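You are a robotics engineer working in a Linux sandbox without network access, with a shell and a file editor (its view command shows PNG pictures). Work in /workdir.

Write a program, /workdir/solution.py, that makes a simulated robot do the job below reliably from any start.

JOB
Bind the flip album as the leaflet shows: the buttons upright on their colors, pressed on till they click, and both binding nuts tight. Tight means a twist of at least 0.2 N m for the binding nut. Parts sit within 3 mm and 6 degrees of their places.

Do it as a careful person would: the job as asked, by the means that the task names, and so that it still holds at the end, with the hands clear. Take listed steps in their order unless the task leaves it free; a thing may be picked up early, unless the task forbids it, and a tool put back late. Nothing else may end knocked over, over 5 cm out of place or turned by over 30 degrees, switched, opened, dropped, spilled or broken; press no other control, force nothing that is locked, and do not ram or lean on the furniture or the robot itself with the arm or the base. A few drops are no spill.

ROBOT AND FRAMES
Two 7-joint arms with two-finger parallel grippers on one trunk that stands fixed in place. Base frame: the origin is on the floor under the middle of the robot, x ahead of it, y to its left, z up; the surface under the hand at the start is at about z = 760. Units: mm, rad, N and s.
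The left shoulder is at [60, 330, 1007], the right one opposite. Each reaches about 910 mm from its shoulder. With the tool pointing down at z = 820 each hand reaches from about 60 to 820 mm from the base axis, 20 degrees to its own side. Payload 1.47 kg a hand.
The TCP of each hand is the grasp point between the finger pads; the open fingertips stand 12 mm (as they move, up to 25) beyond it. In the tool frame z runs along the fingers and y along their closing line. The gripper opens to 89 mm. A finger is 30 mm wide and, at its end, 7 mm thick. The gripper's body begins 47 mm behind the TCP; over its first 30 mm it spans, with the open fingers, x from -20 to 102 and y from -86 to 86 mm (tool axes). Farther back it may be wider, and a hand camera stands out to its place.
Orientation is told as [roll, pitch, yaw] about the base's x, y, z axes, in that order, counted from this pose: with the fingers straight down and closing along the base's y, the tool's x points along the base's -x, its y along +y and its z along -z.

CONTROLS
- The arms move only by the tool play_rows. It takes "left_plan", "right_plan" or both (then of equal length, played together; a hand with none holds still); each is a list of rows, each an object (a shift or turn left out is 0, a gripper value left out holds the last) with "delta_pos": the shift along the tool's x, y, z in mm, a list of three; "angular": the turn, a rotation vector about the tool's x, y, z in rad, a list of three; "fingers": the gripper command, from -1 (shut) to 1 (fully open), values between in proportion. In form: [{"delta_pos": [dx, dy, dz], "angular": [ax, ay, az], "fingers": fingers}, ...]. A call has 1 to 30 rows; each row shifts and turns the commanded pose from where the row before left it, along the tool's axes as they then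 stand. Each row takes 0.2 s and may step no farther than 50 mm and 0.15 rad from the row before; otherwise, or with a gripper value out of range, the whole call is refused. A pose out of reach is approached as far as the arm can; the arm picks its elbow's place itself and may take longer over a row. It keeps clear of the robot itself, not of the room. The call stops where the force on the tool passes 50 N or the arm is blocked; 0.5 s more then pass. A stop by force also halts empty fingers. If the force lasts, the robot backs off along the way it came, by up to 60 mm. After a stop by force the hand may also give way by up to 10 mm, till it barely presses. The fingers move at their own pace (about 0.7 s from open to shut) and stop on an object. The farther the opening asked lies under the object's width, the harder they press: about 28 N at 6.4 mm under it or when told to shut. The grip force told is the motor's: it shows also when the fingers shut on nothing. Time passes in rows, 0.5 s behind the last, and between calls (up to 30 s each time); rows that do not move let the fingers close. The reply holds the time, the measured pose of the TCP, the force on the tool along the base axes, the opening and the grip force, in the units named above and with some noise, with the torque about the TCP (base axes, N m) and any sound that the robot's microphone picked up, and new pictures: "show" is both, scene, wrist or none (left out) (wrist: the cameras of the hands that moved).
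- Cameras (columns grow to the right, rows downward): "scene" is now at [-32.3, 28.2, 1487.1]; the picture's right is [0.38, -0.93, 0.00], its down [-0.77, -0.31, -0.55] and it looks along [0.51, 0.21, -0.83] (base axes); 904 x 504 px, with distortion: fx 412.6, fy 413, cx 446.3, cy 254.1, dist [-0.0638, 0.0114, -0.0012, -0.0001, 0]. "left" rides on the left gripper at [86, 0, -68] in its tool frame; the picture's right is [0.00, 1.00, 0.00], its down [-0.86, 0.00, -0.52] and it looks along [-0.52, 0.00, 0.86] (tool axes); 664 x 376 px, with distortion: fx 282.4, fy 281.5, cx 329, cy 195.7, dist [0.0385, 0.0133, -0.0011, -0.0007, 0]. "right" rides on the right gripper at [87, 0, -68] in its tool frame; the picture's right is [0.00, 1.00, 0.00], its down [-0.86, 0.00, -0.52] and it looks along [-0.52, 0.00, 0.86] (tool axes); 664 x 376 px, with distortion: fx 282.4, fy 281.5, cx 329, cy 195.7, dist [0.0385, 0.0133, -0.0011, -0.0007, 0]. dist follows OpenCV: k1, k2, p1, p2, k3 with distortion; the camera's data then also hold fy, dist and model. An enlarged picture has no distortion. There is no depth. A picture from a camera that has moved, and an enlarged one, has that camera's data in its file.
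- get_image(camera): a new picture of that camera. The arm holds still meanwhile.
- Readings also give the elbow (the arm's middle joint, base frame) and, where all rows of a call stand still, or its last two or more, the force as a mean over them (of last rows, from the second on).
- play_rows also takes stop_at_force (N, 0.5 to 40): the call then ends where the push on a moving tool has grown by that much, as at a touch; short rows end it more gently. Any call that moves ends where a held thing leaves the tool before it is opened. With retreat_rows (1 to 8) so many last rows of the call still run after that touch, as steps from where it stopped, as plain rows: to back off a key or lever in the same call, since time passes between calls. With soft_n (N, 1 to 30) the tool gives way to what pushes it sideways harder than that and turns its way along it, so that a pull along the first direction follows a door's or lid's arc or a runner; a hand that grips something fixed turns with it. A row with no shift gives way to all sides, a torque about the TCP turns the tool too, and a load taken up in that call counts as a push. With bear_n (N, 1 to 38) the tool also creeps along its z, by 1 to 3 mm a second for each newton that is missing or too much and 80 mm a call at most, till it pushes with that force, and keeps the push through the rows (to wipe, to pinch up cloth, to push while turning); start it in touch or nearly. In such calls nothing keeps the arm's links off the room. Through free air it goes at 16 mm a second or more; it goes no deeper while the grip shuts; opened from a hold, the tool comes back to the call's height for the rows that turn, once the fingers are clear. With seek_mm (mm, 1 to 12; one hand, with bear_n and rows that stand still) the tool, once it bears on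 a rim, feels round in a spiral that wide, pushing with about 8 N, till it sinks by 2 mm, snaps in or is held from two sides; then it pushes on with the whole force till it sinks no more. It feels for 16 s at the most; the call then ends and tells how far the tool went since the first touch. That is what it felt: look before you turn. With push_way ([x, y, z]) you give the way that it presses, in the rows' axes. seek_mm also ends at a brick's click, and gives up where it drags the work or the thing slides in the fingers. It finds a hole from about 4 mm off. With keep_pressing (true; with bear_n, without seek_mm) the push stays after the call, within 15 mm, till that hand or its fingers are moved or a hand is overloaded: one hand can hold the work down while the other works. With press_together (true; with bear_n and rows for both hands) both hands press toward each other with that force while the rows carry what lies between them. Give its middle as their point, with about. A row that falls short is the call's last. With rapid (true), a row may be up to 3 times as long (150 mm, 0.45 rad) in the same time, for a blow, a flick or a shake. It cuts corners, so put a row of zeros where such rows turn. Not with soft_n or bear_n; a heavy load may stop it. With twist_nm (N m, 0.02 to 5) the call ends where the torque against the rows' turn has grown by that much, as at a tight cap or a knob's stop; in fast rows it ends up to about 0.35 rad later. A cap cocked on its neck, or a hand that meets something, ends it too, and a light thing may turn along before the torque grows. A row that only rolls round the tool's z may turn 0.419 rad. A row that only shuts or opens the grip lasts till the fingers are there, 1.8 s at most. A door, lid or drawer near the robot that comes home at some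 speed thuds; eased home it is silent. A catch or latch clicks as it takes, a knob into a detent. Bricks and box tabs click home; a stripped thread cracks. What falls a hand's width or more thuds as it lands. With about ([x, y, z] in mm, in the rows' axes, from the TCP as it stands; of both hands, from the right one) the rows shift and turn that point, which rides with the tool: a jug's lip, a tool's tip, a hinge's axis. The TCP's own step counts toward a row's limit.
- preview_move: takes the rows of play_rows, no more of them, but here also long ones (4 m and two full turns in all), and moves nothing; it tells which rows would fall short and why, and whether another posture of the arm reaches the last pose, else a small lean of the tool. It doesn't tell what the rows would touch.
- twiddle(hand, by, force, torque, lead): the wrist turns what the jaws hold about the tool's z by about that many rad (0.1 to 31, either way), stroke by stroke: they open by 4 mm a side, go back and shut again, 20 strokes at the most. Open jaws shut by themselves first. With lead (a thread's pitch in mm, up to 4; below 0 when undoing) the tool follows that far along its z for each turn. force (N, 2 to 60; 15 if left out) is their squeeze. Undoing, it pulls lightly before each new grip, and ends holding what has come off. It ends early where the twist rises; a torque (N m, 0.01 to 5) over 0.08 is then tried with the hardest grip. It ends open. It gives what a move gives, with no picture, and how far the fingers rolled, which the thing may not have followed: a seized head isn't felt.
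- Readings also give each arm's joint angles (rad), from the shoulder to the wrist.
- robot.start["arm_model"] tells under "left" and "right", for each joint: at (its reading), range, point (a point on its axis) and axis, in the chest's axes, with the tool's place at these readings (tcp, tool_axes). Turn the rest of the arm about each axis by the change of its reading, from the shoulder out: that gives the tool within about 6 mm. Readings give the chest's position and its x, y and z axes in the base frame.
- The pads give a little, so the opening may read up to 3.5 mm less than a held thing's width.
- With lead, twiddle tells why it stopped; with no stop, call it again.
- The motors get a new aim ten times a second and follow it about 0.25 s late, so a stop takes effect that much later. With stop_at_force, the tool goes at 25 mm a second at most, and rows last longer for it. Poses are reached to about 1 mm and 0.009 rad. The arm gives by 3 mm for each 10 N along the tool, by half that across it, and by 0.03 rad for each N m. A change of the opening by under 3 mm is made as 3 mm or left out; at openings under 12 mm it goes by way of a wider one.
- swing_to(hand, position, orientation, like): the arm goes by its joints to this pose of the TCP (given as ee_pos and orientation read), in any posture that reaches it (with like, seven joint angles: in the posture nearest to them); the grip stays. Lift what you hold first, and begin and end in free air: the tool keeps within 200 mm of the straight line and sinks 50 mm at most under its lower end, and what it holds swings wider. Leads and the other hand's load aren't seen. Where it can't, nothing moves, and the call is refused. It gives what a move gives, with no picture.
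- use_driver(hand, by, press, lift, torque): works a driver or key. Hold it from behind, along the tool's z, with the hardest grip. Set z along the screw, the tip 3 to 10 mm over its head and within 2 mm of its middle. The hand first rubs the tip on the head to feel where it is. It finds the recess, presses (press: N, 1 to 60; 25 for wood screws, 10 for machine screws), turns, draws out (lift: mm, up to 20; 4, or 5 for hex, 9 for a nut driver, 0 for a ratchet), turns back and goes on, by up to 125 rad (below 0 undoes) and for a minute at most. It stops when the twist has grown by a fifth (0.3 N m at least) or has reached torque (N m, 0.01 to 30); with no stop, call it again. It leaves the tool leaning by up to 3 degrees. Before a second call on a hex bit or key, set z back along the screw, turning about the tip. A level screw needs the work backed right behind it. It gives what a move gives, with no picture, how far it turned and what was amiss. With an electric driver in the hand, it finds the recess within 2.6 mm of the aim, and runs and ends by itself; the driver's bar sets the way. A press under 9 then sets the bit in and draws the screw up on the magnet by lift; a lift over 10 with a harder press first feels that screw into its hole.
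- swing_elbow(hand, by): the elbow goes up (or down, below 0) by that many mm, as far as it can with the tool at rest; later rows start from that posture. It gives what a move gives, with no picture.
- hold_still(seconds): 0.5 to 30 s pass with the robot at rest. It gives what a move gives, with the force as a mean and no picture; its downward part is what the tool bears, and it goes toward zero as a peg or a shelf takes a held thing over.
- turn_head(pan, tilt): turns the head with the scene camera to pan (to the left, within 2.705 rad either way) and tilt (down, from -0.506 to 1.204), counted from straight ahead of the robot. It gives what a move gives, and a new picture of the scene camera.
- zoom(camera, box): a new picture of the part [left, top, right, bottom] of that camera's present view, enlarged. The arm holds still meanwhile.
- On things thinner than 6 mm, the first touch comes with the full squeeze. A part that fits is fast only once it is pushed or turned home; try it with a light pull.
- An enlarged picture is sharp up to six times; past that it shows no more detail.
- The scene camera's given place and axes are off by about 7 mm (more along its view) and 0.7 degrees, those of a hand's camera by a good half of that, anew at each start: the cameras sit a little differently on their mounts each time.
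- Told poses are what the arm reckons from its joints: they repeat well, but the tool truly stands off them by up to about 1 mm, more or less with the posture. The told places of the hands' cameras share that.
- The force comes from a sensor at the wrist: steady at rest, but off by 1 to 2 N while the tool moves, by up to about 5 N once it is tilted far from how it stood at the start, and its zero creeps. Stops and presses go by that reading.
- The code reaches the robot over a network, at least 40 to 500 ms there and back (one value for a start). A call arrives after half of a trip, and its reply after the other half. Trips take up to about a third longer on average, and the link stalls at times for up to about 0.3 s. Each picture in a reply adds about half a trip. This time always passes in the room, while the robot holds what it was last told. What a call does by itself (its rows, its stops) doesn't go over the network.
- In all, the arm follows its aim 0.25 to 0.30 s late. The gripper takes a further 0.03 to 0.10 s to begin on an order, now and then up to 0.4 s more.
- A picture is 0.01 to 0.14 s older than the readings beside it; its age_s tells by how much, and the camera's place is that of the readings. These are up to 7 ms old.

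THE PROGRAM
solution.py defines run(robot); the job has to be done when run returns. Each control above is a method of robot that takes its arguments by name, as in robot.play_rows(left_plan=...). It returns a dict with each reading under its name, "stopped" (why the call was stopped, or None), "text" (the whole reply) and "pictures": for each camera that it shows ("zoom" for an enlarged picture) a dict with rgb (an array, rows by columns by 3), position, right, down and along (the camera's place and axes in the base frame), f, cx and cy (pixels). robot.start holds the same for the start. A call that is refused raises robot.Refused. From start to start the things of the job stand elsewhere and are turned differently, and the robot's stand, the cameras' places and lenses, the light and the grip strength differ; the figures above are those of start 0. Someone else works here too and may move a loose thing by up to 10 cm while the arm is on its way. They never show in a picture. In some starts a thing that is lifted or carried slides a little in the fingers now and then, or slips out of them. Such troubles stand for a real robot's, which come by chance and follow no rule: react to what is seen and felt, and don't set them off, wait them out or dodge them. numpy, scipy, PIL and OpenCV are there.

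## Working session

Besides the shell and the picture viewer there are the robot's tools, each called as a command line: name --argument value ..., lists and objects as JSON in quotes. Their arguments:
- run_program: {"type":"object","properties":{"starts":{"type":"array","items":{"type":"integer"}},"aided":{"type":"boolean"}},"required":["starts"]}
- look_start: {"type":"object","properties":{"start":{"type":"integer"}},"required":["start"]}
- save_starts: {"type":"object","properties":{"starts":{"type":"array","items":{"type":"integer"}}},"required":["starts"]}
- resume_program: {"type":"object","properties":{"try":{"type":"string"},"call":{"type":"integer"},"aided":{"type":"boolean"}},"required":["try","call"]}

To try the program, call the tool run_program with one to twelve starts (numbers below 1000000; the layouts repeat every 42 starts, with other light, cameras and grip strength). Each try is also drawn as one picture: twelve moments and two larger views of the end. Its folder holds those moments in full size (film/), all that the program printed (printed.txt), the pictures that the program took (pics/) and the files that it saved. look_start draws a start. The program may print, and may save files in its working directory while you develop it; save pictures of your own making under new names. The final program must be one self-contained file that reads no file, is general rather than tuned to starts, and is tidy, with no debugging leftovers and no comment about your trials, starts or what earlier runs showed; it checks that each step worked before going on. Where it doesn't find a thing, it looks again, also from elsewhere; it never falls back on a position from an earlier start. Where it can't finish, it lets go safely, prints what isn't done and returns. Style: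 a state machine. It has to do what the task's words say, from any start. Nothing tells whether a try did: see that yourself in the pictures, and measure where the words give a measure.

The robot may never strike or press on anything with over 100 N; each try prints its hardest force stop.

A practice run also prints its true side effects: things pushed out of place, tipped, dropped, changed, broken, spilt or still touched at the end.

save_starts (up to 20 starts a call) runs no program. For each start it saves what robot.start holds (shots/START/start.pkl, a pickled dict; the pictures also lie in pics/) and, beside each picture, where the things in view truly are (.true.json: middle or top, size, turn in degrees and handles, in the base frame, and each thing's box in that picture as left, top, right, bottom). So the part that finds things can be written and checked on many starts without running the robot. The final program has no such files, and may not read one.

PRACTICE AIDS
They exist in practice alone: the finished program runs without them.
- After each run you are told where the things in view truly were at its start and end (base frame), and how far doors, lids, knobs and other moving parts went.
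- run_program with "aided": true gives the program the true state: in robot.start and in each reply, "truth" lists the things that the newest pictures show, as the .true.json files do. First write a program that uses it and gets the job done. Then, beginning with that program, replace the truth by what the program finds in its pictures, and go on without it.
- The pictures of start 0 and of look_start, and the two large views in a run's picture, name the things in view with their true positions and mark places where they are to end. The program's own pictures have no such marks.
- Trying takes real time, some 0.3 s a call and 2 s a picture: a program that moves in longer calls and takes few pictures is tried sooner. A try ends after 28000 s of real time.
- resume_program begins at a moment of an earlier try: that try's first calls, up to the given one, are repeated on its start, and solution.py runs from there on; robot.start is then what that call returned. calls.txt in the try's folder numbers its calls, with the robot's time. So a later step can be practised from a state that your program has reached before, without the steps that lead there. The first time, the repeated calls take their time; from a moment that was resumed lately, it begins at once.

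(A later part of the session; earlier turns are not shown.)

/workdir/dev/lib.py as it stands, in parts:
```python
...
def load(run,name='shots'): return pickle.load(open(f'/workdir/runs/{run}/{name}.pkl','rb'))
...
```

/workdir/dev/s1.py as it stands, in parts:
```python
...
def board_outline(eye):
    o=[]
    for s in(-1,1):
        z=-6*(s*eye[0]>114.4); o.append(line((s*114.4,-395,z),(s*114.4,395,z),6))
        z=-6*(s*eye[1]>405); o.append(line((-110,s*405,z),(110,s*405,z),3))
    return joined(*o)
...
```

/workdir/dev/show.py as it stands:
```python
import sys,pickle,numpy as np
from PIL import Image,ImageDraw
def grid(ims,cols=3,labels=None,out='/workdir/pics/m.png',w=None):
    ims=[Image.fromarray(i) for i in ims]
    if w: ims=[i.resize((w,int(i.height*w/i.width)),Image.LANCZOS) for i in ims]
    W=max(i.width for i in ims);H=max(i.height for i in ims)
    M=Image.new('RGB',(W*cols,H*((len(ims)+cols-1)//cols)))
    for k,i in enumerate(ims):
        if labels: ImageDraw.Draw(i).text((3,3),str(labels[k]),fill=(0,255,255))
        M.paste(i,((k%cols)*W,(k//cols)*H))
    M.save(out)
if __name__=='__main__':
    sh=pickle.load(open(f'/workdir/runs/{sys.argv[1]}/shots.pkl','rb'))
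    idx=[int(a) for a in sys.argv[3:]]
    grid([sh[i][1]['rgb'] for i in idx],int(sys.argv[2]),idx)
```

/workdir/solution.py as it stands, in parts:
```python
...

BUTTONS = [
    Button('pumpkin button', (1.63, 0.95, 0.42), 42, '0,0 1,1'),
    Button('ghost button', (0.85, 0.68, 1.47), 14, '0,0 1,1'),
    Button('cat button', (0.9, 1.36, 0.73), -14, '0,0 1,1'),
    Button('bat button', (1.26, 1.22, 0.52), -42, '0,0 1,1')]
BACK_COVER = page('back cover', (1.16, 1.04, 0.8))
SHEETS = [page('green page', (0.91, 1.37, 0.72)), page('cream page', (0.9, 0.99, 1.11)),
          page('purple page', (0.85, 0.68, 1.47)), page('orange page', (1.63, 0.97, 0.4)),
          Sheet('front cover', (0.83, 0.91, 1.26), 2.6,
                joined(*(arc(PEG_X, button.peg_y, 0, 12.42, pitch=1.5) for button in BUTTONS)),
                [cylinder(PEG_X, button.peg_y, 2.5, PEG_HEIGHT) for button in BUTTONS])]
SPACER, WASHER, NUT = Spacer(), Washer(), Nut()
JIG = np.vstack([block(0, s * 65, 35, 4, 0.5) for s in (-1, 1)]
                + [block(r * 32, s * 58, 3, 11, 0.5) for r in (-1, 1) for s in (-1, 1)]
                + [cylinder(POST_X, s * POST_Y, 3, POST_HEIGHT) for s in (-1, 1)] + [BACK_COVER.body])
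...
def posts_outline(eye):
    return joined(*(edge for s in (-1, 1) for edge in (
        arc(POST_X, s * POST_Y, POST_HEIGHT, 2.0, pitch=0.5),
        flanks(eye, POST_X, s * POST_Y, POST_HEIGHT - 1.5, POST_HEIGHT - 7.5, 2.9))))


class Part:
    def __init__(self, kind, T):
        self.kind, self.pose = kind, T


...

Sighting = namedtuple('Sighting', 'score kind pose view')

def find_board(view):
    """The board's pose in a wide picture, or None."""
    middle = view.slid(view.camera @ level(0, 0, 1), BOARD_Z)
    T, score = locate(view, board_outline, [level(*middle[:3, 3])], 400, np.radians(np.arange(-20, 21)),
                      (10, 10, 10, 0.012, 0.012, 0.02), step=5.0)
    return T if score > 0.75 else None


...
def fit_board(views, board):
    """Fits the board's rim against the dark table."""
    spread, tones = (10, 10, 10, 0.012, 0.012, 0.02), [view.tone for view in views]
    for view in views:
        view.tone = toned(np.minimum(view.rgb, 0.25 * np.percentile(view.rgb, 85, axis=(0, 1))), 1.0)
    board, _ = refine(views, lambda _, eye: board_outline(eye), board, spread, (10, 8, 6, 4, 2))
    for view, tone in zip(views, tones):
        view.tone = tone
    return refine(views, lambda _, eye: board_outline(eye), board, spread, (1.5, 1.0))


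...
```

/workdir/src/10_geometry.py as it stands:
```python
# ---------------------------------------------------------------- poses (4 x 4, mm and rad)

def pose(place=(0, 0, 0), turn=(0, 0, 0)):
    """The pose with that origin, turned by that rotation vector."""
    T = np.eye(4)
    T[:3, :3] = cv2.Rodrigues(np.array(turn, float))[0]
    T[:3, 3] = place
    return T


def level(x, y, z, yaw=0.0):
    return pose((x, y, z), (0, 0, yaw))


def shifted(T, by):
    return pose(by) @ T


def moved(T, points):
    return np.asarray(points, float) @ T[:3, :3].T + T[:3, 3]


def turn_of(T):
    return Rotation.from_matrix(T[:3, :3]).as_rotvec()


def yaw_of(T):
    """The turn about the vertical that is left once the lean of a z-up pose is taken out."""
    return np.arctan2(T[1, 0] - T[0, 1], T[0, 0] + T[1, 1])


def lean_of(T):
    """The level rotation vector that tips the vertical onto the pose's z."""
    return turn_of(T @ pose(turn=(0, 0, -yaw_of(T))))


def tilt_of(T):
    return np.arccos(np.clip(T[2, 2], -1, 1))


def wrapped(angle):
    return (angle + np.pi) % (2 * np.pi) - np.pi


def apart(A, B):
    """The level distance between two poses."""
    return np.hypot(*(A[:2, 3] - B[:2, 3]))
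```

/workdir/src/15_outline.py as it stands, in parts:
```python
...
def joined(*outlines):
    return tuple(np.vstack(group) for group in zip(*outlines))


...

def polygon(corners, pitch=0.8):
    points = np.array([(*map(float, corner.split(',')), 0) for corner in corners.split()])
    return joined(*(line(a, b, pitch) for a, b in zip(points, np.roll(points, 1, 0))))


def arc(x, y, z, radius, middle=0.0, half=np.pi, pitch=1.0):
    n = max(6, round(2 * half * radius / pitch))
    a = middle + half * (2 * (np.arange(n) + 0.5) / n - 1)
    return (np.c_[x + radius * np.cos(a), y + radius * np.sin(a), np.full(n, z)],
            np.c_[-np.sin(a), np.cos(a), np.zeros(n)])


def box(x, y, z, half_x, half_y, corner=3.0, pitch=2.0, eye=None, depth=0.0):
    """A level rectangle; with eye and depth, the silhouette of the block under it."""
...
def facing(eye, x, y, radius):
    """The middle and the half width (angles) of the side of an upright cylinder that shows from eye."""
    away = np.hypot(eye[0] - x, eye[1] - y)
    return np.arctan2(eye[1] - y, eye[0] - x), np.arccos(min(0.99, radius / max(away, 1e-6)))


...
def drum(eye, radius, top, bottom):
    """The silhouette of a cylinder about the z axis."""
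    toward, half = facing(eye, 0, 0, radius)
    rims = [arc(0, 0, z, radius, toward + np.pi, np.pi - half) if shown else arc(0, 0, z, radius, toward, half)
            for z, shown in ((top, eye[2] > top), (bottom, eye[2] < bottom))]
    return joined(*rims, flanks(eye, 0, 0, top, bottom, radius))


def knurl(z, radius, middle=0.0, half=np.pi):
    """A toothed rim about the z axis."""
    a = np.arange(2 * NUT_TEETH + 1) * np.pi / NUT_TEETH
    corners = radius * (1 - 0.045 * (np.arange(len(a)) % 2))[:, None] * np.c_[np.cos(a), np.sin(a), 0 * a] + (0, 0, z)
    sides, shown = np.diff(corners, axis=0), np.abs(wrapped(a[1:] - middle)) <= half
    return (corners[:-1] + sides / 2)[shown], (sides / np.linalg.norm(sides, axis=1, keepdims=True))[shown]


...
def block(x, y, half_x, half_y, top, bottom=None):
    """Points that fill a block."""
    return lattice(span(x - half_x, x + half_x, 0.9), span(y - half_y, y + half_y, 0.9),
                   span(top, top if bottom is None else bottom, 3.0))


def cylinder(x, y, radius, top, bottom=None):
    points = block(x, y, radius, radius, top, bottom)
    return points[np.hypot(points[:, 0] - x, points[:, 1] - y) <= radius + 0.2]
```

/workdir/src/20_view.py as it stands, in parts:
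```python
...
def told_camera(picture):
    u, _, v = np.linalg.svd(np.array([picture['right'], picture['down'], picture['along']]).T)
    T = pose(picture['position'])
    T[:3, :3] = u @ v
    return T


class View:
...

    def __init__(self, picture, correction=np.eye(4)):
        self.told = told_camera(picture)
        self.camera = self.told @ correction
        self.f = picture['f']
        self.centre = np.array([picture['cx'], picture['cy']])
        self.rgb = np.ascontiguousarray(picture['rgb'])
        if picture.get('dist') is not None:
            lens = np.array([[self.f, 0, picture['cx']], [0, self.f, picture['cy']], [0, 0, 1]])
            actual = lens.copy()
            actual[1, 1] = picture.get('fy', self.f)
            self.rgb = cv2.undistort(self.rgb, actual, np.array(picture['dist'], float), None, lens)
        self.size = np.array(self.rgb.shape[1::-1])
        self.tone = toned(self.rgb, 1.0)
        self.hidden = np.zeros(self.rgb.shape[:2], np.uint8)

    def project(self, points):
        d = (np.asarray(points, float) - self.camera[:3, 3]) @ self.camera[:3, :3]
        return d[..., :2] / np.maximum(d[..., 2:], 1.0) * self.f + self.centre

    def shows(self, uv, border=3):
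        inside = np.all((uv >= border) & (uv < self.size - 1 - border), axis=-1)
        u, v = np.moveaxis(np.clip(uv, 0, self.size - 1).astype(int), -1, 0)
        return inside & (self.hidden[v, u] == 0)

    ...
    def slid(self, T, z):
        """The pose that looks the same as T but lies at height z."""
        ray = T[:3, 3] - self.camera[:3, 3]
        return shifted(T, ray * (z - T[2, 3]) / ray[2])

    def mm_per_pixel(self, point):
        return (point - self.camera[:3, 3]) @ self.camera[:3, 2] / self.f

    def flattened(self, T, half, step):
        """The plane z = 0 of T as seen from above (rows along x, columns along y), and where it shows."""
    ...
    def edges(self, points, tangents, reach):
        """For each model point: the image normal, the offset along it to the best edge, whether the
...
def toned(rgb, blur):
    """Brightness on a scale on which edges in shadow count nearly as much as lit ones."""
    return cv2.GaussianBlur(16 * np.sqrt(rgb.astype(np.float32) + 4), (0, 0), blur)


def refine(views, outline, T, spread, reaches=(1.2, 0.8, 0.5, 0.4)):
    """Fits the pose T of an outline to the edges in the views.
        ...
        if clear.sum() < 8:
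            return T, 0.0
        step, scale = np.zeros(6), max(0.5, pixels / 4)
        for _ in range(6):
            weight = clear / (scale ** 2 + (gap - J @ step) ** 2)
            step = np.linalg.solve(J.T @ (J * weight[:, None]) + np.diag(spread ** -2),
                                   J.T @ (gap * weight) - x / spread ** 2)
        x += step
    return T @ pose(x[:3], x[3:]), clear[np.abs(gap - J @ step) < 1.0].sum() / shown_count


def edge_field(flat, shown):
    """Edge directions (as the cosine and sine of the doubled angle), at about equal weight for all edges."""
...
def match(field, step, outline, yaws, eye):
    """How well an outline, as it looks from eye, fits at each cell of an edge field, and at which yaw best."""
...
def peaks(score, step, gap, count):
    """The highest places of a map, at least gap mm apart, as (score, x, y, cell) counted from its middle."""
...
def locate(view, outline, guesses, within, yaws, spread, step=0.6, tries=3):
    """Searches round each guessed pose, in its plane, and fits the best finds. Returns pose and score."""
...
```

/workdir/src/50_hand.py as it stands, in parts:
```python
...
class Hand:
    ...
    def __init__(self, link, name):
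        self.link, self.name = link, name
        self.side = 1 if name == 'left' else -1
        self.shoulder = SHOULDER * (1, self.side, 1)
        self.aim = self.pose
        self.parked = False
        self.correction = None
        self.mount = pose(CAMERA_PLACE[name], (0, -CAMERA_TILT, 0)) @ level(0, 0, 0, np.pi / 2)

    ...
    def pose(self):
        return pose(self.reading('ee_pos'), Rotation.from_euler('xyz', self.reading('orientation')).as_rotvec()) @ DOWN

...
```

```bash
cd /workdir && cp -r src /tmp/src_old && cat > src/00_head.py <<'E'
"""Binds the flip album as its leaflet shows.

The head camera finds the board and the parts on and round it. Each part is then measured with a hand
camera, picked up, measured again in the fingers, and put in its place under force control; a look at
the album confirms each step. A part that lies badly or out of the placing hand's reach is first set
down on a free spot of the board. Units: mm, rad, N and N m; poses are 4 x 4 matrices in the base frame.
"""
from collections import Counter, namedtuple
from functools import lru_cache
from itertools import product

import cv2
import numpy as np
from scipy.spatial.transform import Rotation

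# The workplace
TABLE_Z = 760.0
BOARD_HALF = (114.4, 405.0)
BOARD_DEPTH = 6.0
BOARD_Z = TABLE_Z + BOARD_DEPTH
RISER_Z = BOARD_Z + 9           # pages, spacers and washers are laid out on risers
CLUTTER_X = BOARD_HALF[0] + 30  # flat things lie this far behind the board's middle,
WALL_X = BOARD_HALF[0] + 40     # and from here on things stand that lean away from it
WALL_SLOPE = 0.3

# The album, whose frame lies in the middle of the back cover's top face, with x toward the posts
ALBUM_Z = BOARD_Z + 14.8
POST_X, POST_Y, POST_HEIGHT = 20.0, 40.0, 53.1
PEG_X, PEG_HEIGHT = -13.0, 4.4
THREAD_PITCH, NUT_TEETH = 1.0, 24
NUT_ENTRY = 3.0                 # how far a nut slides over its post before the thread begins
NUT_TORQUE, PROOF_TORQUE = 0.35, 0.27

# The robot
SHOULDER = np.array([60.0, 330.0, 1007.0])
WRIST_LENGTH, SHOULDER_OFFSET, ARM_LENGTH = 247.0, 76.0, 630.0
MAX_ROLL = 2.7                  # of the last joint, either way
FULL_OPENING = 89.0
CAMERA_PLACE, CAMERA_TILT = (86.5, 0, -67.5), 0.544
DOWN = np.diag([-1.0, 1.0, -1.0, 1.0])
PARK = np.array([330.0, 540.0, 1060.0])

# Handling
SQUEEZE, RELEASE = 7.0, 5.0     # the opening asked under a part's width to hold it, and over it to let go
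CLEARANCE = 10.0                # over everything on the way
LOWEST_TRAVEL = BOARD_Z + 26
TOUCH, PRESS = 4.0, 26.0
MAX_SETBACKS = 12               # in one step of the leaflet

# Pictures
FAINTEST_EDGE, FAIR_EDGE, CLEAR_EDGE = 0.8, 3.0, 5.0


E
python - <<'E'
s=open('/workdir/src/10_geometry.py').read()
s+='''def levelled(T, z=None):
    return level(T[0, 3], T[1, 3], T[2, 3] if z is None else z, yaw_of(T))


def raised(T, by):
    return shifted(T, (0, 0, by))


def ring(radius, count):
    """Level vectors of that length, evenly all round."""
    return [radius * np.array([np.cos(a), np.sin(a), 0]) for a in np.arange(count) * 2 * np.pi / count]


'''
open('/workdir/src/10_geometry.py','w').write(s)
s=open('/workdir/src/15_outline.py').read()
s=s.replace("def polygon(corners, pitch=0.8)","def polygon(corners, pitch=0.55)")
open('/workdir/src/15_outline.py','w').write(s)
s=open('/workdir/src/20_view.py').read()
s=s.replace('''    def __init__(self, picture, correction=np.eye(4)):
        self.told = told_camera(picture)
        self.camera = self.told @ correction
''','''    def __init__(self, picture, camera=None):
        self.camera = told_camera(picture) if camera is None else camera
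''')
s=s.replace('''    return T @ pose(x[:3], x[3:]), clear[np.abs(gap - J @ step) < 1.0].sum() / shown_count''','''    on_edge = np.abs(gap - J @ step) < max(1.0, 0.15 / views[0].mm_per_pixel(T[:3, 3]))
    return T @ pose(x[:3], x[3:]), clear[on_edge].sum() / shown_count''')
open('/workdir/src/20_view.py','w').write(s)
E
cat > src/30_parts.py <<'E'
# ---------------------------------------------------------------- the kinds of parts
# A part's frame lies in the middle of its top face, with x toward the posts once it is in the album.
# Colours are shares of red, green and blue (adding up to 3) next to those of the board's wood.

# A way to hold a part: the point between the pads, the tool's headings, the part's width there, how far
# the fingertips may go beyond that point, how far the tool may stand off it sideways, and a penalty.
Hold = namedtuple('Hold', 'centre headings width depths offsets cost')
ACROSS = (np.pi / 2, -np.pi / 2)
ALL_ROUND = np.radians(np.arange(0, 360, 15))


class Kind:
    round = False
    period = 2 * np.pi          # the turn after which it looks the same
    seat_turns = (0.0,)         # the turns at which it may go into the album
    leans = ring(0.14, 4)       # how it may lie when it doesn't lie level
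    rights_itself = 0.65        # the tilt from which it still falls level
    seat_tilt = 0.2             # how far the tool may lean when it puts it in place
    least_score = 0.68
    riser = np.zeros((0, 3))

    def middle(self, T):
        return moved(T, (0, 0, -self.depth / 2))

    def yaws(self, within):
        """The turns to try when its yaw is known to within so much."""
        pitch = min(0.2, self.period / 3) if self.round else 0.035
        return np.arange(-min(within, self.period / 2), min(within, self.period / 2), pitch) + pitch / 2


class Sheet(Kind):
    """A page or the front cover."""

    def __init__(self, name, colour, depth, marks, reliefs, holds=()):
        self.name, self.colour, self.depth = name, np.array(colour), depth
        self.edges = joined(box(0, 0, 0, 29, 60), *(arc(POST_X, s * POST_Y, 0, 3.42) for s in (-1, 1)), marks)
        self.body = np.vstack([block(0, 0, 29, 60, 0, -depth), *reliefs])
        self.riser = block(0, 0, 14, 45, -depth)
        self.holds = [Hold((0, 0, -depth), ACROSS, 58, (3.5, 2), (0, -15, 15, -28, 28), 0),
                      Hold((0, 0, -depth), ACROSS, 58, (-0.3,), (0, -15, 15, -28, 28), 3), *holds]

    def outline(self, eye):
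        return self.edges


def page(name, colour):
    return Sheet(name, colour, 1.8, joined(box(-9, -28, 0, 16, 26), box(-9, -28, 6, 10.6, 20.6, 1.0)),
                 [block(-9, -28, 12, 22, 6), cylinder(-9.5, 27, 17, 6), block(-11, 27, 12, 22, 6)],
                 [Hold((-9, -22, 3), ACROSS, 21.2, (2, 1), (0,), 1.5)])


class Spacer(Kind):
    name, depth, period, seat_turns = 'spacer', 6.0, np.pi, (0.0, np.pi)
    least_score = 0.75
    body = block(0, 0, 7, 56, 0, -6)
    riser = np.vstack([block(0, s * 30, 22, 4, -6) for s in (-1, 1)])
    holds = [Hold((0, 0, -3), ACROSS, 14, (2, 0.5), (0, -8, 8, -16, 16, -30, 30), 0)]

    def outline(self, eye):
        return joined(box(0, 0, 0, 7, 56, 1.0, 1.5, eye, 6.0), *(arc(0, s * POST_Y, 0, 3.45, pitch=0.6) for s in (-1, 1)))


class Washer(Kind):
    name, round, radius, depth, seat_turns = 'washer', True, 8.5, 3.6, ALL_ROUND
    leans, least_score = ring(0.3, 4), 0.6
    body = cylinder(0, 0, 8.5, 0, -3.6)
    riser = np.vstack([cylinder(0, 0, 5.5, -3.6), cylinder(0, 0, 2.5, 4)])
    holds = [Hold((0, 0, -2), ALL_ROUND, 17, (2.4, 1.2), (0, -8, 8), 0)]

    def yaws(self, within):
        return (0.0,)

    def outline(self, eye):
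        return joined(drum(eye, 8.5, -0.74, -3.4), arc(0, 0, -0.74, 8.5, *facing(eye, 0, 0, 8.5)),
                      arc(0, 0, 0, 3.42, pitch=0.6))


class Button(Kind):
    round, radius, depth = True, 11.0, 10.0
    leans, seat_tilt, least_score = ring(0.48, 4), 0.1, 0.74
    body = cylinder(0, 0, 11, 0, -10)
    holds = [Hold((0, 0, -5), ACROSS, 22, (3, 1, -1, -2), (0, -8, 8), 0),
             Hold((0, 0, -5), ALL_ROUND, 22, (3, 1, -1, -2), (0, -8, 8), 0.4)]

    def __init__(self, name, colour, peg_y, *icon):
        self.name, self.colour, self.peg_y = name, np.array(colour), peg_y
        self.icon = joined(*map(polygon, icon))

    def outline(self, eye):
        return joined(drum(eye, 11, -0.8, -9.6), self.icon)


class Nut(Kind):
    name, round, radius, depth, period, seat_turns = 'nut', True, 12.4, 20.0, 2 * np.pi / NUT_TEETH, ALL_ROUND
    leans, rights_itself, seat_tilt, least_score = ring(0.25, 4), 0.05, 0.08, 0.66
    colour = np.array([1.42, 1.2, 0.38])
    body = np.vstack([cylinder(0, 0, 12.4, 0, -8), cylinder(0, 0, 6, -8, -20)])
    holds = [Hold((0, 0, -4.5), ALL_ROUND, 24.8, (4.5, 2), (0, -8, 8), 0)]

    def outline(self, eye):
        toward, half = facing(eye, 0, 0, 12.4)
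        return joined(knurl(0, 11.4), knurl(-1, 12.4), knurl(-8, 12.4, toward, half - 0.1))


E
python - <<'E'
old=open('/tmp/src_old/30_parts.py').read()
s=open('/workdir/src/30_parts.py').read()
s+=old[old.index("BUTTONS = ["):old.index("class Part:")]
s+='''def album_outline(eye, steps):
    """The posts and the topmost sheet once so many steps are done."""
    kind, seat = [(BACK_COVER, np.eye(4)), *(step for step in STEPS[:steps] if isinstance(step.kind, Sheet))][-1]
    return joined(posts_outline(eye), (moved(seat, kind.edges[0]), kind.edges[1]))


Step = namedtuple('Step', 'kind seat')


def leaflet():
    """The steps of the job: each part and its place in the album's frame."""
    z = 0.0
    for sheet in SHEETS:
        yield Step(SPACER, level(POST_X, 0, z + SPACER.depth))
        z += SPACER.depth + sheet.depth
        yield Step(sheet, level(0, 0, z))
    for button in BUTTONS:
        yield Step(button, level(PEG_X, button.peg_y, z + button.depth))
    for kind in (WASHER, NUT):
        z += kind.depth
        for side in (1, -1):
            yield Step(kind, level(POST_X, side * POST_Y, z))


STEPS = list(leaflet())


'''
open('/workdir/src/30_parts.py','w').write(s)
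E
cat > src/35_bench.py <<'E'
# ---------------------------------------------------------------- what is known of the workplace

class Part:
    def __init__(self, kind, T):
        self.kind, self.pose = kind, T

    @property
    def middle(self):
        return self.kind.middle(self.pose)

    @property
    def body(self):
        return moved(self.pose, self.kind.body)


class Relief:
    """The heights of everything round the board, on a grid of 1 mm."""
    HALF = np.array([300, 640])

    def __init__(self, board, points):
        self.board, self.frame = board, np.linalg.inv(levelled(board, 0.0))
        x, y = np.ogrid[-self.HALF[0]:self.HALF[0] + 1, -self.HALF[1]:self.HALF[1] + 1]
        high = (np.abs(x) <= BOARD_HALF[0]) & (np.abs(y) <= BOARD_HALF[1]) | (x >= CLUTTER_X)
        z = np.maximum(np.where(high, BOARD_Z, TABLE_Z), TABLE_Z + (x - WALL_X) / WALL_SLOPE).astype(np.float32)
        np.maximum.at(z, self.cells(points), points[:, 2])
        self.maps = {0: z}

    def cells(self, points):
        cells = np.clip(np.rint(moved(self.frame, points)[..., :2]).astype(int) + self.HALF, 0, 2 * self.HALF)
        return cells[..., 0], cells[..., 1]

    def heights(self, points, margin=0):
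        """The greatest height within margin (whole mm) of each point."""
        if margin not in self.maps:
            self.maps[margin] = cv2.dilate(self.maps[0], cv2.getStructuringElement(cv2.MORPH_ELLIPSE, (2 * margin + 1,) * 2))
        return self.maps[margin][self.cells(points)]

    def room(self, points, margin=0):
        """How far these points may sink before one touches."""
        return (points[..., 2] - self.heights(points, margin)).min(-1)

    def overreach(self, points):
        """How far these points stand in the wall behind the board."""
        local = moved(self.frame, points)
        return max(0.0, (local[:, 0] - WALL_X - WALL_SLOPE * (local[:, 2] - TABLE_Z)).max())


class Bench:
    def __init__(self, board):
        self.board, self.album = board, levelled(board, ALBUM_Z)
        self.risers, self.loose = [], []
        self.done = 0

    def move(self, by):
        """Moves the board with everything on it."""
        self.board, self.album = by @ self.board, by @ self.album
        for part in self.risers + self.loose:
            part.pose = by @ part.pose

    def seat(self, index=None):
        """A step's part in its place; by default that of the step at hand."""
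        kind, seat = STEPS[self.done if index is None else index]
        return Part(kind, self.album @ seat)

    def bound(self):
        return [self.seat(index) for index in range(self.done)]

    def wanted(self):
        return Counter(step.kind for step in STEPS[self.done:])

    def relief(self, without=()):
        parts = [part for part in self.bound() + self.loose if part not in without]
        return Relief(self.board, np.vstack([moved(self.album, JIG), *(part.body for part in parts),
                                             *(moved(part.pose, part.kind.riser) for part in self.risers)]))


E
cat > src/40_survey.py <<'E'
# ---------------------------------------------------------------- finding the board and the parts

Sighting = namedtuple('Sighting', 'score part')
BOARD_SPREAD = (10, 10, 10, 0.012, 0.012, 0.02)


def find_board(view):
    """The board's pose in a wide picture, or None."""
    middle = view.slid(view.camera @ level(0, 0, 1), BOARD_Z)
    T, score = locate(view, board_outline, [level(*middle[:3, 3])], 400, np.radians(np.arange(-20, 21)),
                      BOARD_SPREAD, step=5.0)
    return T if score > 0.75 else None


def fit_board(views, board):
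    """Fits the board's rim against the dark table."""
    tones = [view.tone for view in views]
    for view in views:
        view.tone = toned(np.minimum(view.rgb, 0.25 * np.percentile(view.rgb, 85, axis=(0, 1))), 1.0)
    board, _ = refine(views, lambda _, eye: board_outline(eye), board, BOARD_SPREAD, (10, 8, 6, 4, 2))
    for view, tone in zip(views, tones):
        view.tone = tone
    return refine(views, lambda _, eye: board_outline(eye), board, BOARD_SPREAD, (1.5, 1.0))[0]


def measure(view, part, within, turn):
    """Fits a part that lies within so many mm and rad of its pose, at other leans if it fits badly as it is."""
    kind, T = part.kind, part.pose
    step = max(0.5 if kind.round else 0.8, 1.3 * view.mm_per_pixel(T[:3, 3]))
    spread = (2, 2, 3, 0.12, 0.12, 0.1) if kind.round else (2, 2, 3, 0.05, 0.05, 0.03)
    fit = locate(view, kind.outline, [T], within, kind.yaws(turn), spread, step)
    if fit[1] < kind.least_score + 0.12:
        guesses = [pose(part.middle, lean) @ level(0, 0, kind.depth / 2, yaw_of(T)) for lean in [(0, 0, 0), *kind.leans]]
        other = locate(view, kind.outline, guesses, within, kind.yaws(turn), spread, step, tries=5)
        fit = other if other[1] > fit[1] + 0.03 else fit
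    in_sight = view.shows(view.project(moved(fit[0], kind.body[::20]))).mean()
    return Sighting(fit[1] * min(1.0, in_sight / 0.7), Part(kind, fit[0]))


def settled(view, part, relief, within):
    """The part slid along the line of sight till it rests on something, if that is within so many mm."""
    T = part.pose
    if tilt_of(T) < 0.05:
        T = levelled(T)
    shifts = sorted(np.arange(-within, within + 0.1, 0.25), key=abs)
    body = part.kind.body[::5] * (0.9, 0.9, 1)
    for U in (view.slid(T, T[2, 3] + shift) for shift in shifts):
        if abs(relief.room(moved(U, body))) <= 0.15:
            return Part(part.kind, U)
    return Part(part.kind, T)


class Chart:
    """What one view shows of a stretch of the workplace, seen from above in the plane of the parts' tops."""
    STEP = 1.25

    def __init__(self, view, relief, middle, half):
        self.view, self.relief = view, relief
        self.frame = relief.board @ level(*middle, 11)
        self.eye = moved(np.linalg.inv(self.frame), view.camera[:3, 3])
        flat, self.shown = view.flattened(self.frame, half, self.STEP)
        self.field = edge_field(flat, self.shown)
        bare, shown = view.flattened(relief.board, np.array(BOARD_HALF) - 5, 4.0)
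        self.wood = np.median(bare[shown] if shown.any() else flat.reshape(-1, 3), axis=0) + 4
        self.colour, self.light = self.coloured(flat)
        cells = np.moveaxis(np.indices(self.shown.shape), 0, -1) - np.array(self.shown.shape) // 2
        self.places = moved(self.frame, np.dstack([cells * self.STEP, np.zeros(self.shown.shape)]))
        self.open = self.shown & (middle[0] + cells[..., 0] * self.STEP < WALL_X)

    def coloured(self, rgb):
        share = (rgb + 4.0) / self.wood
        return share / share.mean(-1, keepdims=True), share.mean(-1)

    def cover(self, part):
        """Leaves what this part hides out of the search for colours."""
        hull = cv2.convexHull(self.view.project(part.body[::7]).astype(np.int32))
        mask = cv2.fillConvexPoly(np.zeros_like(self.view.hidden), hull, 1)
        self.open &= cv2.remap(mask, self.view.project(self.places).astype(np.float32), None, cv2.INTER_NEAREST) == 0

    def matches(self, outline, yaws, count, gap):
        score, yaw = match(self.field, self.STEP, outline, yaws, self.eye)
        return [self.frame @ level(x, y, 0, yaw[cell])
                for value, x, y, cell in peaks(score * self.open, self.STEP, gap, count) if value > 0.25]

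    def fitted(self, kind, T, within, turn):
        """Fits a part whose middle shows at T; it is taken to lie on what the line of sight meets first."""
        for z in np.arange(ALBUM_Z + POST_HEIGHT, TABLE_Z, -1.0):
            middle = self.view.slid(T, z + kind.depth * 0.7)
            if np.median(self.relief.heights(moved(middle, ring(4, 6)))) >= z:
                break
        return measure(self.view, Part(kind, raised(middle, kind.depth * 0.3)), within, turn)

    def sheets(self, kinds):
        for T in self.matches(lambda _: box(0, 0, 0, 29, 60), np.radians(np.arange(0, 180, 3)), 4, 40):
            for guess in (T, T @ level(0, 0, 0, np.pi)):
                band = self.view.flattened(guess @ level(POST_X, 0, 0), (6, 30), 2.0)[0]
                colour = self.coloured(np.median(band, axis=(0, 1)))[0]
                kind = min([BACK_COVER, *SHEETS], key=lambda kind: np.linalg.norm(kind.colour - colour))
                if kind in kinds:
                    yield self.fitted(kind, guess, 4, 0.06)

    def spacers(self):
        for T in self.matches(SPACER.outline, np.radians(np.arange(0, 180, 3)), 8, 12):
            strip = self.view.flattened(T, (3, 50), 2.0)[0]
            if self.coloured(np.percentile(strip, 75, axis=(0, 1)))[1] < 0.6:
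                yield self.fitted(SPACER, T, 4, 0.06)

    def washers(self):
        for T in self.matches(WASHER.outline, (0.0,), 5, 14):
            face = self.view.flattened(T, (5.5, 5.5), 1.0)[0]
            if np.linalg.norm(self.coloured(np.median(face, axis=(0, 1)))[0] - WASHER.colour) < 0.35:
                yield self.fitted(WASHER, T, 4, 0)

    def coloured_parts(self, kind):
        alike = np.exp(-(np.linalg.norm(self.colour - kind.colour, axis=2) / (0.55 * np.linalg.norm(kind.colour - 1))) ** 2)
        disc = cv2.getStructuringElement(cv2.MORPH_ELLIPSE, (2 * round(kind.radius / self.STEP) + 1,) * 2)
        share = cv2.filter2D((alike * (self.light > 0.12) * self.open).astype(np.float32), -1, disc / disc.sum())
        for value, x, y, _ in peaks(share, self.STEP, 22, 5):
            if value > 0.22:
                yield self.fitted(kind, self.frame @ level(x, y, 0), 8, np.pi)


def sightings(charts, kinds, sheets):
    """All parts of these kinds that the charts show, best first; sheets are those known to lie about."""
    def good(found):
        return [sighting for sighting in found if sighting.score >= sighting.part.kind.least_score]

    found = good(sighting for chart in charts if set(kinds) & set(SHEETS) for sighting in chart.sheets(kinds))
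    for chart in charts:
        if SPACER in kinds:
            found += good(chart.spacers())
    for chart, part in product(charts, sheets + [sighting.part for sighting in found]):
        if part.kind is not SHEETS[-1]:
            chart.cover(part)
    for chart, kind in product(charts, kinds):
        if kind.round:
            found += good(chart.washers() if kind is WASHER else chart.coloured_parts(kind))
    return sorted(found, key=lambda sighting: sighting.part.kind.least_score - sighting.score)


def alike(a, b):
    """Whether two sightings are of one and the same thing."""
    return (a.kind.round == b.kind.round and isinstance(a.kind, Sheet) == isinstance(b.kind, Sheet)
            and np.linalg.norm(a.middle[:2] - b.middle[:2]) < (14 if a.kind.round else 10)
            and abs(a.middle[2] - b.middle[2]) < 20)


E
sed -i "s/    leans, least_score = ring(0.3, 4), 0.6/    leans, least_score = ring(0.3, 4), 0.6\n    colour = np.array([0.85, 0.95, 1.2])/" src/30_parts.py
python - <<'E'
s=open('/workdir/src/50_hand.py').read()
s=s.replace("CAMERA_PLACE[name]","CAMERA_PLACE")
open('/workdir/src/50_hand.py','w').write(s)
E
cat > dev/v4.py <<'E'
from lib import *
import sys
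for s in map(int,sys.argv[1:]):
    vs,B,tr=pickle.load(open(f'/tmp/head{s}.pkl','rb')); t0=time.time()
    b=Bench(B); R=b.relief()
    chs=[Chart(v,R,(0,y),(160,175)) for v,y in zip(vs,(-315,-105,105,315))]
    W=b.wanted()
    S=sightings(chs,list(W),[]); got=[]; rej=[]
    for q,p in S:
        if any(alike(p,o) for _,o in got): continue
        (got if sum(o.kind is p.kind for _,o in got)<W[p.kind] else rej).append((q,p))
    def d(q,p):
        tt=[t for t in tr if t['name'].split()[0]==p.kind.name.split()[0] or (p.kind.name=='front cover' and 'front' in t['name'])]
        e=min([p.middle-t['centre'] for t in tt],key=np.linalg.norm) if tt else p.middle-B[:3,3]
        return f"{p.kind.name[:3]} {q:.2f} {e[0]:.0f},{e[1]:.0f},{e[2]:.0f}"
    print(s,len(got),round(time.time()-t0,1),' | '.join(d(*g) for g in sorted(got,key=lambda g:g[1].kind.name)),'   REJ',' | '.join(d(*g) for g in rej))
E
cd dev && (python v4.py 0 1 2 3 5 6 > /tmp/a.txt & python v4.py 7 9 11 12 13 17 > /tmp/b.txt; wait; cat /tmp/a.txt /tmp/b.txt)
```

```text
0 18 29.0 bat 0.95 0,0,-0 | cat 0.96 1,-0,-1 | cre 0.88 3,3,-6 | fro 0.95 4,2,-6 | gho 0.94 2,0,-2 | gre 0.93 1,1,-5 | nut 0.81 53,66,11 | nut 0.72 -125,105,9 | ora 0.85 2,3,-7 | pum 0.98 1,0,-2 | pur 0.95 -1,-0,-1 | spa 0.97 3,-2,-6 | spa 0.96 4,-2,-7 | spa 0.96 5,-2,-7 | spa 0.95 5,-2,-7 | spa 0.94 6,-2,-7 | was 0.79 5,2,-8 | was 0.76 5,2,-8    REJ fro 0.69 7,33,-9
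1 18 26.1 bat 0.83 6,1,-6 | cat 0.90 2,0,-3 | cre 0.81 2,2,-6 | fro 0.91 4,3,-7 | gho 0.93 1,-0,-1 | gre 0.90 2,1,-5 | nut 0.80 78,48,12 | nut 0.76 45,-190,12 | ora 0.82 2,2,-6 | pum 0.98 2,0,-2 | pur 0.93 -1,-0,-2 | spa 0.96 5,-2,-8 | spa 0.96 5,-2,-8 | spa 0.96 5,-2,-8 | spa 0.94 6,-2,-7 | spa 0.94 6,-2,-8 | was 0.70 5,2,-9 | was 0.66 6,3,-10    REJ was 0.61 235,-154,-8 | nut 0.67 102,-137,13
2 17 27.4 cat 0.97 1,-0,-1 | cre 0.84 2,2,-6 | fro 0.92 6,2,-8 | gho 0.98 1,-0,-2 | gre 0.89 0,0,-3 | nut 0.82 107,7,12 | nut 0.80 60,-91,12 | ora 0.88 1,1,-5 | pum 0.98 2,-0,-2 | pur 0.90 -1,0,-2 | spa 0.97 6,-4,-10 | spa 0.97 7,-4,-10 | spa 0.96 6,-4,-10 | spa 0.95 8,-4,-10 | spa 0.95 8,-4,-10 | was 0.82 4,0,-7 | was 0.80 5,1,-7    REJ 
3 18 28.5 bat 0.86 1,0,-1 | cat 0.87 4,2,-4 | cre 0.87 2,3,-6 | fro 0.95 4,3,-6 | gho 0.89 6,0,-6 | gre 0.87 2,2,-6 | nut 0.79 121,136,7 | nut 0.79 79,-1,12 | ora 0.77 2,3,-7 | pum 0.99 1,-0,-1 | pur 0.94 -0,0,-3 | spa 0.96 3,-1,-5 | spa 0.94 4,-1,-6 | spa 0.94 2,-1,-4 | spa 0.92 4,-1,-5 | spa 0.90 3,-1,-5 | was 0.80 4,3,-8 | was 0.79 4,2,-8    REJ was 0.73 166,12,-9 | fro 0.71 5,33,-9
5 17 35.4 cat 0.99 -1,-0,1 | cre 0.89 2,2,-5 | fro 0.83 9,3,-10 | gho 0.98 0,-0,-0 | gre 0.88 0,0,-3 | nut 0.84 99,-20,12 | nut 0.79 82,-165,12 | ora 0.88 2,2,-5 | pum 0.98 -1,0,1 | pur 0.88 -1,0,-2 | spa 0.96 6,-3,-8 | spa 0.96 6,-3,-7 | spa 0.93 7,-3,-8 | spa 0.85 7,-3,-7 | spa 0.83 6,-3,-7 | was 0.93 6,1,-8 | was 0.92 6,1,-8    REJ 
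6 16 33.4 cat 0.97 1,-0,-1 | cre 0.84 3,3,-7 | fro 0.95 4,2,-5 | gho 0.87 3,-2,-3 | gre 0.85 1,1,-5 | nut 0.82 59,-225,12 | nut 0.81 119,274,7 | ora 0.83 2,3,-6 | pur 0.87 -0,-0,-3 | spa 0.93 4,-2,-6 | spa 0.93 5,-2,-7 | spa 0.92 6,-2,-7 | spa 0.92 6,-2,-7 | spa 0.91 6,-2,-7 | was 0.86 5,1,-7 | was 0.84 5,2,-7    REJ was 0.75 93,-47,-10 | was 0.68 132,-155,-9
7 18 29.5 bat 0.96 8,-1,-8 | cat 0.98 1,-0,-0 | cre 0.86 2,1,-5 | fro 0.83 2,1,-3 | gho 0.97 5,-3,-7 | gre 0.93 -1,-1,-1 | nut 0.86 124,353,7 | nut 0.76 118,25,7 | ora 0.89 1,1,-4 | pum 0.85 8,-2,-7 | pur 0.92 -0,-0,-3 | spa 0.97 8,-5,-10 | spa 0.97 7,-5,-10 | spa 0.95 8,-5,-10 | spa 0.92 7,-4,-8 | spa 0.90 7,-4,-8 | was 0.91 5,-1,-8 | was 0.89 5,0,-7    REJ 
9 18 25.8 bat 0.88 1,-0,-1 | cat 0.96 1,0,-1 | cre 0.87 2,2,-6 | fro 0.95 4,3,-6 | gho 0.90 2,1,-2 | gre 0.93 1,1,-5 | nut 0.81 70,44,13 | nut 0.79 -94,-73,14 | ora 0.84 2,2,-6 | pum 0.99 2,-0,-3 | pur 0.92 -1,-0,-1 | spa 0.97 4,-2,-7 | spa 0.96 4,-2,-7 | spa 0.96 4,-2,-6 | spa 0.96 5,-2,-7 | spa 0.94 6,-2,-7 | was 0.79 4,1,-7 | was 0.74 5,3,-9    REJ 
11 18 29.4 bat 0.86 0,-4,-2 | cat 0.96 6,-4,-11 | cre 0.84 5,-6,-11 | fro 0.94 9,-3,-14 | gho 0.99 3,-5,-5 | gre 0.90 4,-6,-12 | nut 0.80 12,-122,11 | nut 0.77 124,161,4 | ora 0.82 5,-6,-13 | pum 0.99 2,-2,-4 | pur 0.93 5,-4,-13 | spa 0.96 8,-5,-14 | spa 0.96 8,-5,-14 | spa 0.95 8,-5,-16 | spa 0.93 8,-5,-13 | spa 0.93 9,-5,-12 | was 0.75 4,-5,-8 | was 0.74 4,-6,-8    REJ 
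12 18 27.6 bat 0.80 8,-1,-7 | cat 0.98 0,-0,-0 | cre 0.85 3,3,-6 | fro 0.94 5,3,-6 | gho 0.95 -1,-0,1 | gre 0.88 1,1,-5 | nut 0.81 87,23,11 | nut 0.77 63,-132,11 | ora 0.78 3,3,-6 | pum 0.98 1,-0,-2 | pur 0.89 -1,-0,-1 | spa 0.96 4,-2,-6 | spa 0.96 5,-2,-7 | spa 0.93 5,-2,-6 | spa 0.92 5,-1,-6 | spa 0.91 5,-1,-5 | was 0.83 6,1,-8 | was 0.79 6,2,-8    REJ pum 0.81 245,-71,-7 | pum 0.80 246,-71,-8
13 18 30.0 bat 0.95 0,-1,-1 | cat 0.99 -0,0,0 | cre 0.85 3,2,-6 | fro 0.91 4,2,-5 | gho 0.99 1,-0,-1 | gre 0.89 1,1,-4 | nut 0.83 36,-110,12 | nut 0.79 93,23,12 | ora 0.83 2,2,-6 | pum 0.98 -1,-0,2 | pur 0.88 -1,-0,-2 | spa 0.97 5,-2,-7 | spa 0.96 6,-2,-7 | spa 0.96 6,-2,-7 | spa 0.91 6,-2,-6 | spa 0.83 6,-2,-6 | was 0.91 6,1,-8 | was 0.86 6,2,-8    REJ 
17 18 33.7 bat 0.87 1,-0,-1 | cat 0.97 1,-0,-1 | cre 0.84 3,2,-6 | fro 0.89 7,2,-8 | gho 0.92 2,-2,-2 | gre 0.80 0,0,-3 | nut 0.79 29,-94,12 | nut 0.76 115,-16,9 | ora 0.83 2,1,-5 | pum 0.95 0,-0,0 | pur 0.84 -1,0,-2 | spa 0.95 7,-3,-9 | spa 0.95 7,-3,-9 | spa 0.93 7,-3,-8 | spa 0.93 8,-3,-9 | spa 0.84 8,-3,-8 | was 0.90 6,0,-8 | was 0.85 6,1,-8    REJ 
```

```bash
cd /workdir && cat > dev/v5.py <<'E'
from lib import *
import sys
K={b.name:b for b in BUTTONS}; res={}
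ims=[]
for s in (0,1,2,3,5,6,7,9,11,12,13,17):
    vs,B,tr=pickle.load(open(f'/tmp/head{s}.pkl','rb')); t0=time.time()
    b=Bench(B); R=b.relief()
    for t in tr:
        if t['name'] in K:
            y=t['centre'][1]-B[1,3]; i=int(np.clip((y+420)//210,0,3)); v=vs[i]; ch=Chart(v,R,(0,(-315,-105,105,315)[i]),(160,175))
            q,p=measure(v,Part(K[t['name']],level(*t['centre'][:2],t['centre'][2]+5)),4,np.pi)
            uv=v.project(moved(p.pose,ring(9.2,24))); c=ch.coloured(np.median(cv2.remap(v.rgb,uv[None].astype(np.float32),None,cv2.INTER_LINEAR)[0],axis=0))
            res.setdefault(t['name'],[]).append(f'{s}:{q:.2f} {c[0][0]:.2f},{c[0][1]:.2f},{c[0][2]:.2f}')
    if s in(2,5,6): ims.append(vs[{2:2,5:0,6:1}[s]].rgb)
for k,v in res.items(): print(k,' | '.join(v))
grid(ims,2,w=800)
E
cd dev && python v5.py
```

```text
pumpkin button 0:0.98 1.38,0.94,0.68 | 1:0.98 1.51,0.95,0.55 | 2:0.98 1.29,0.95,0.77 | 3:0.99 1.24,0.96,0.80 | 5:0.98 1.30,0.95,0.75 | 6:0.97 1.14,0.95,0.91 | 7:0.83 1.59,0.97,0.44 | 9:0.99 1.42,0.95,0.64 | 11:0.99 1.46,0.96,0.58 | 12:0.98 1.45,0.92,0.63 | 13:0.97 1.45,0.93,0.61 | 17:0.95 1.36,0.96,0.67
ghost button 0:0.94 0.84,0.72,1.45 | 1:0.93 0.84,0.71,1.45 | 2:0.97 0.85,0.73,1.42 | 3:0.83 0.88,0.72,1.41 | 5:0.98 0.87,0.71,1.41 | 6:0.88 0.97,0.71,1.32 | 7:0.97 0.84,0.72,1.44 | 9:0.91 0.84,0.71,1.45 | 11:0.55 0.85,0.73,1.41 | 12:0.94 0.85,0.72,1.44 | 13:0.99 0.86,0.70,1.44 | 17:0.95 0.89,0.71,1.40
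cat button 0:0.96 0.90,1.30,0.80 | 1:0.90 0.86,1.30,0.84 | 2:0.97 0.91,1.29,0.80 | 3:0.86 0.88,1.29,0.83 | 5:0.99 0.93,1.29,0.77 | 6:0.97 0.99,1.26,0.74 | 7:0.98 0.91,1.32,0.77 | 9:0.96 0.90,1.29,0.81 | 11:0.86 0.87,1.24,0.90 | 12:0.96 0.91,1.30,0.78 | 13:0.97 0.90,1.30,0.80 | 17:0.97 0.91,1.30,0.79
bat button 0:0.94 1.11,1.20,0.69 | 1:0.75 1.23,1.22,0.55 | 2:0.71 1.19,1.17,0.64 | 3:0.86 1.04,1.16,0.81 | 5:0.94 0.95,1.13,0.92 | 6:0.90 0.87,1.07,1.06 | 7:0.96 1.24,1.22,0.55 | 9:0.88 0.98,1.13,0.89 | 11:0.87 1.04,1.17,0.78 | 12:0.80 1.23,1.24,0.52 | 13:0.95 1.17,1.18,0.65 | 17:0.85 0.98,1.14,0.89
```

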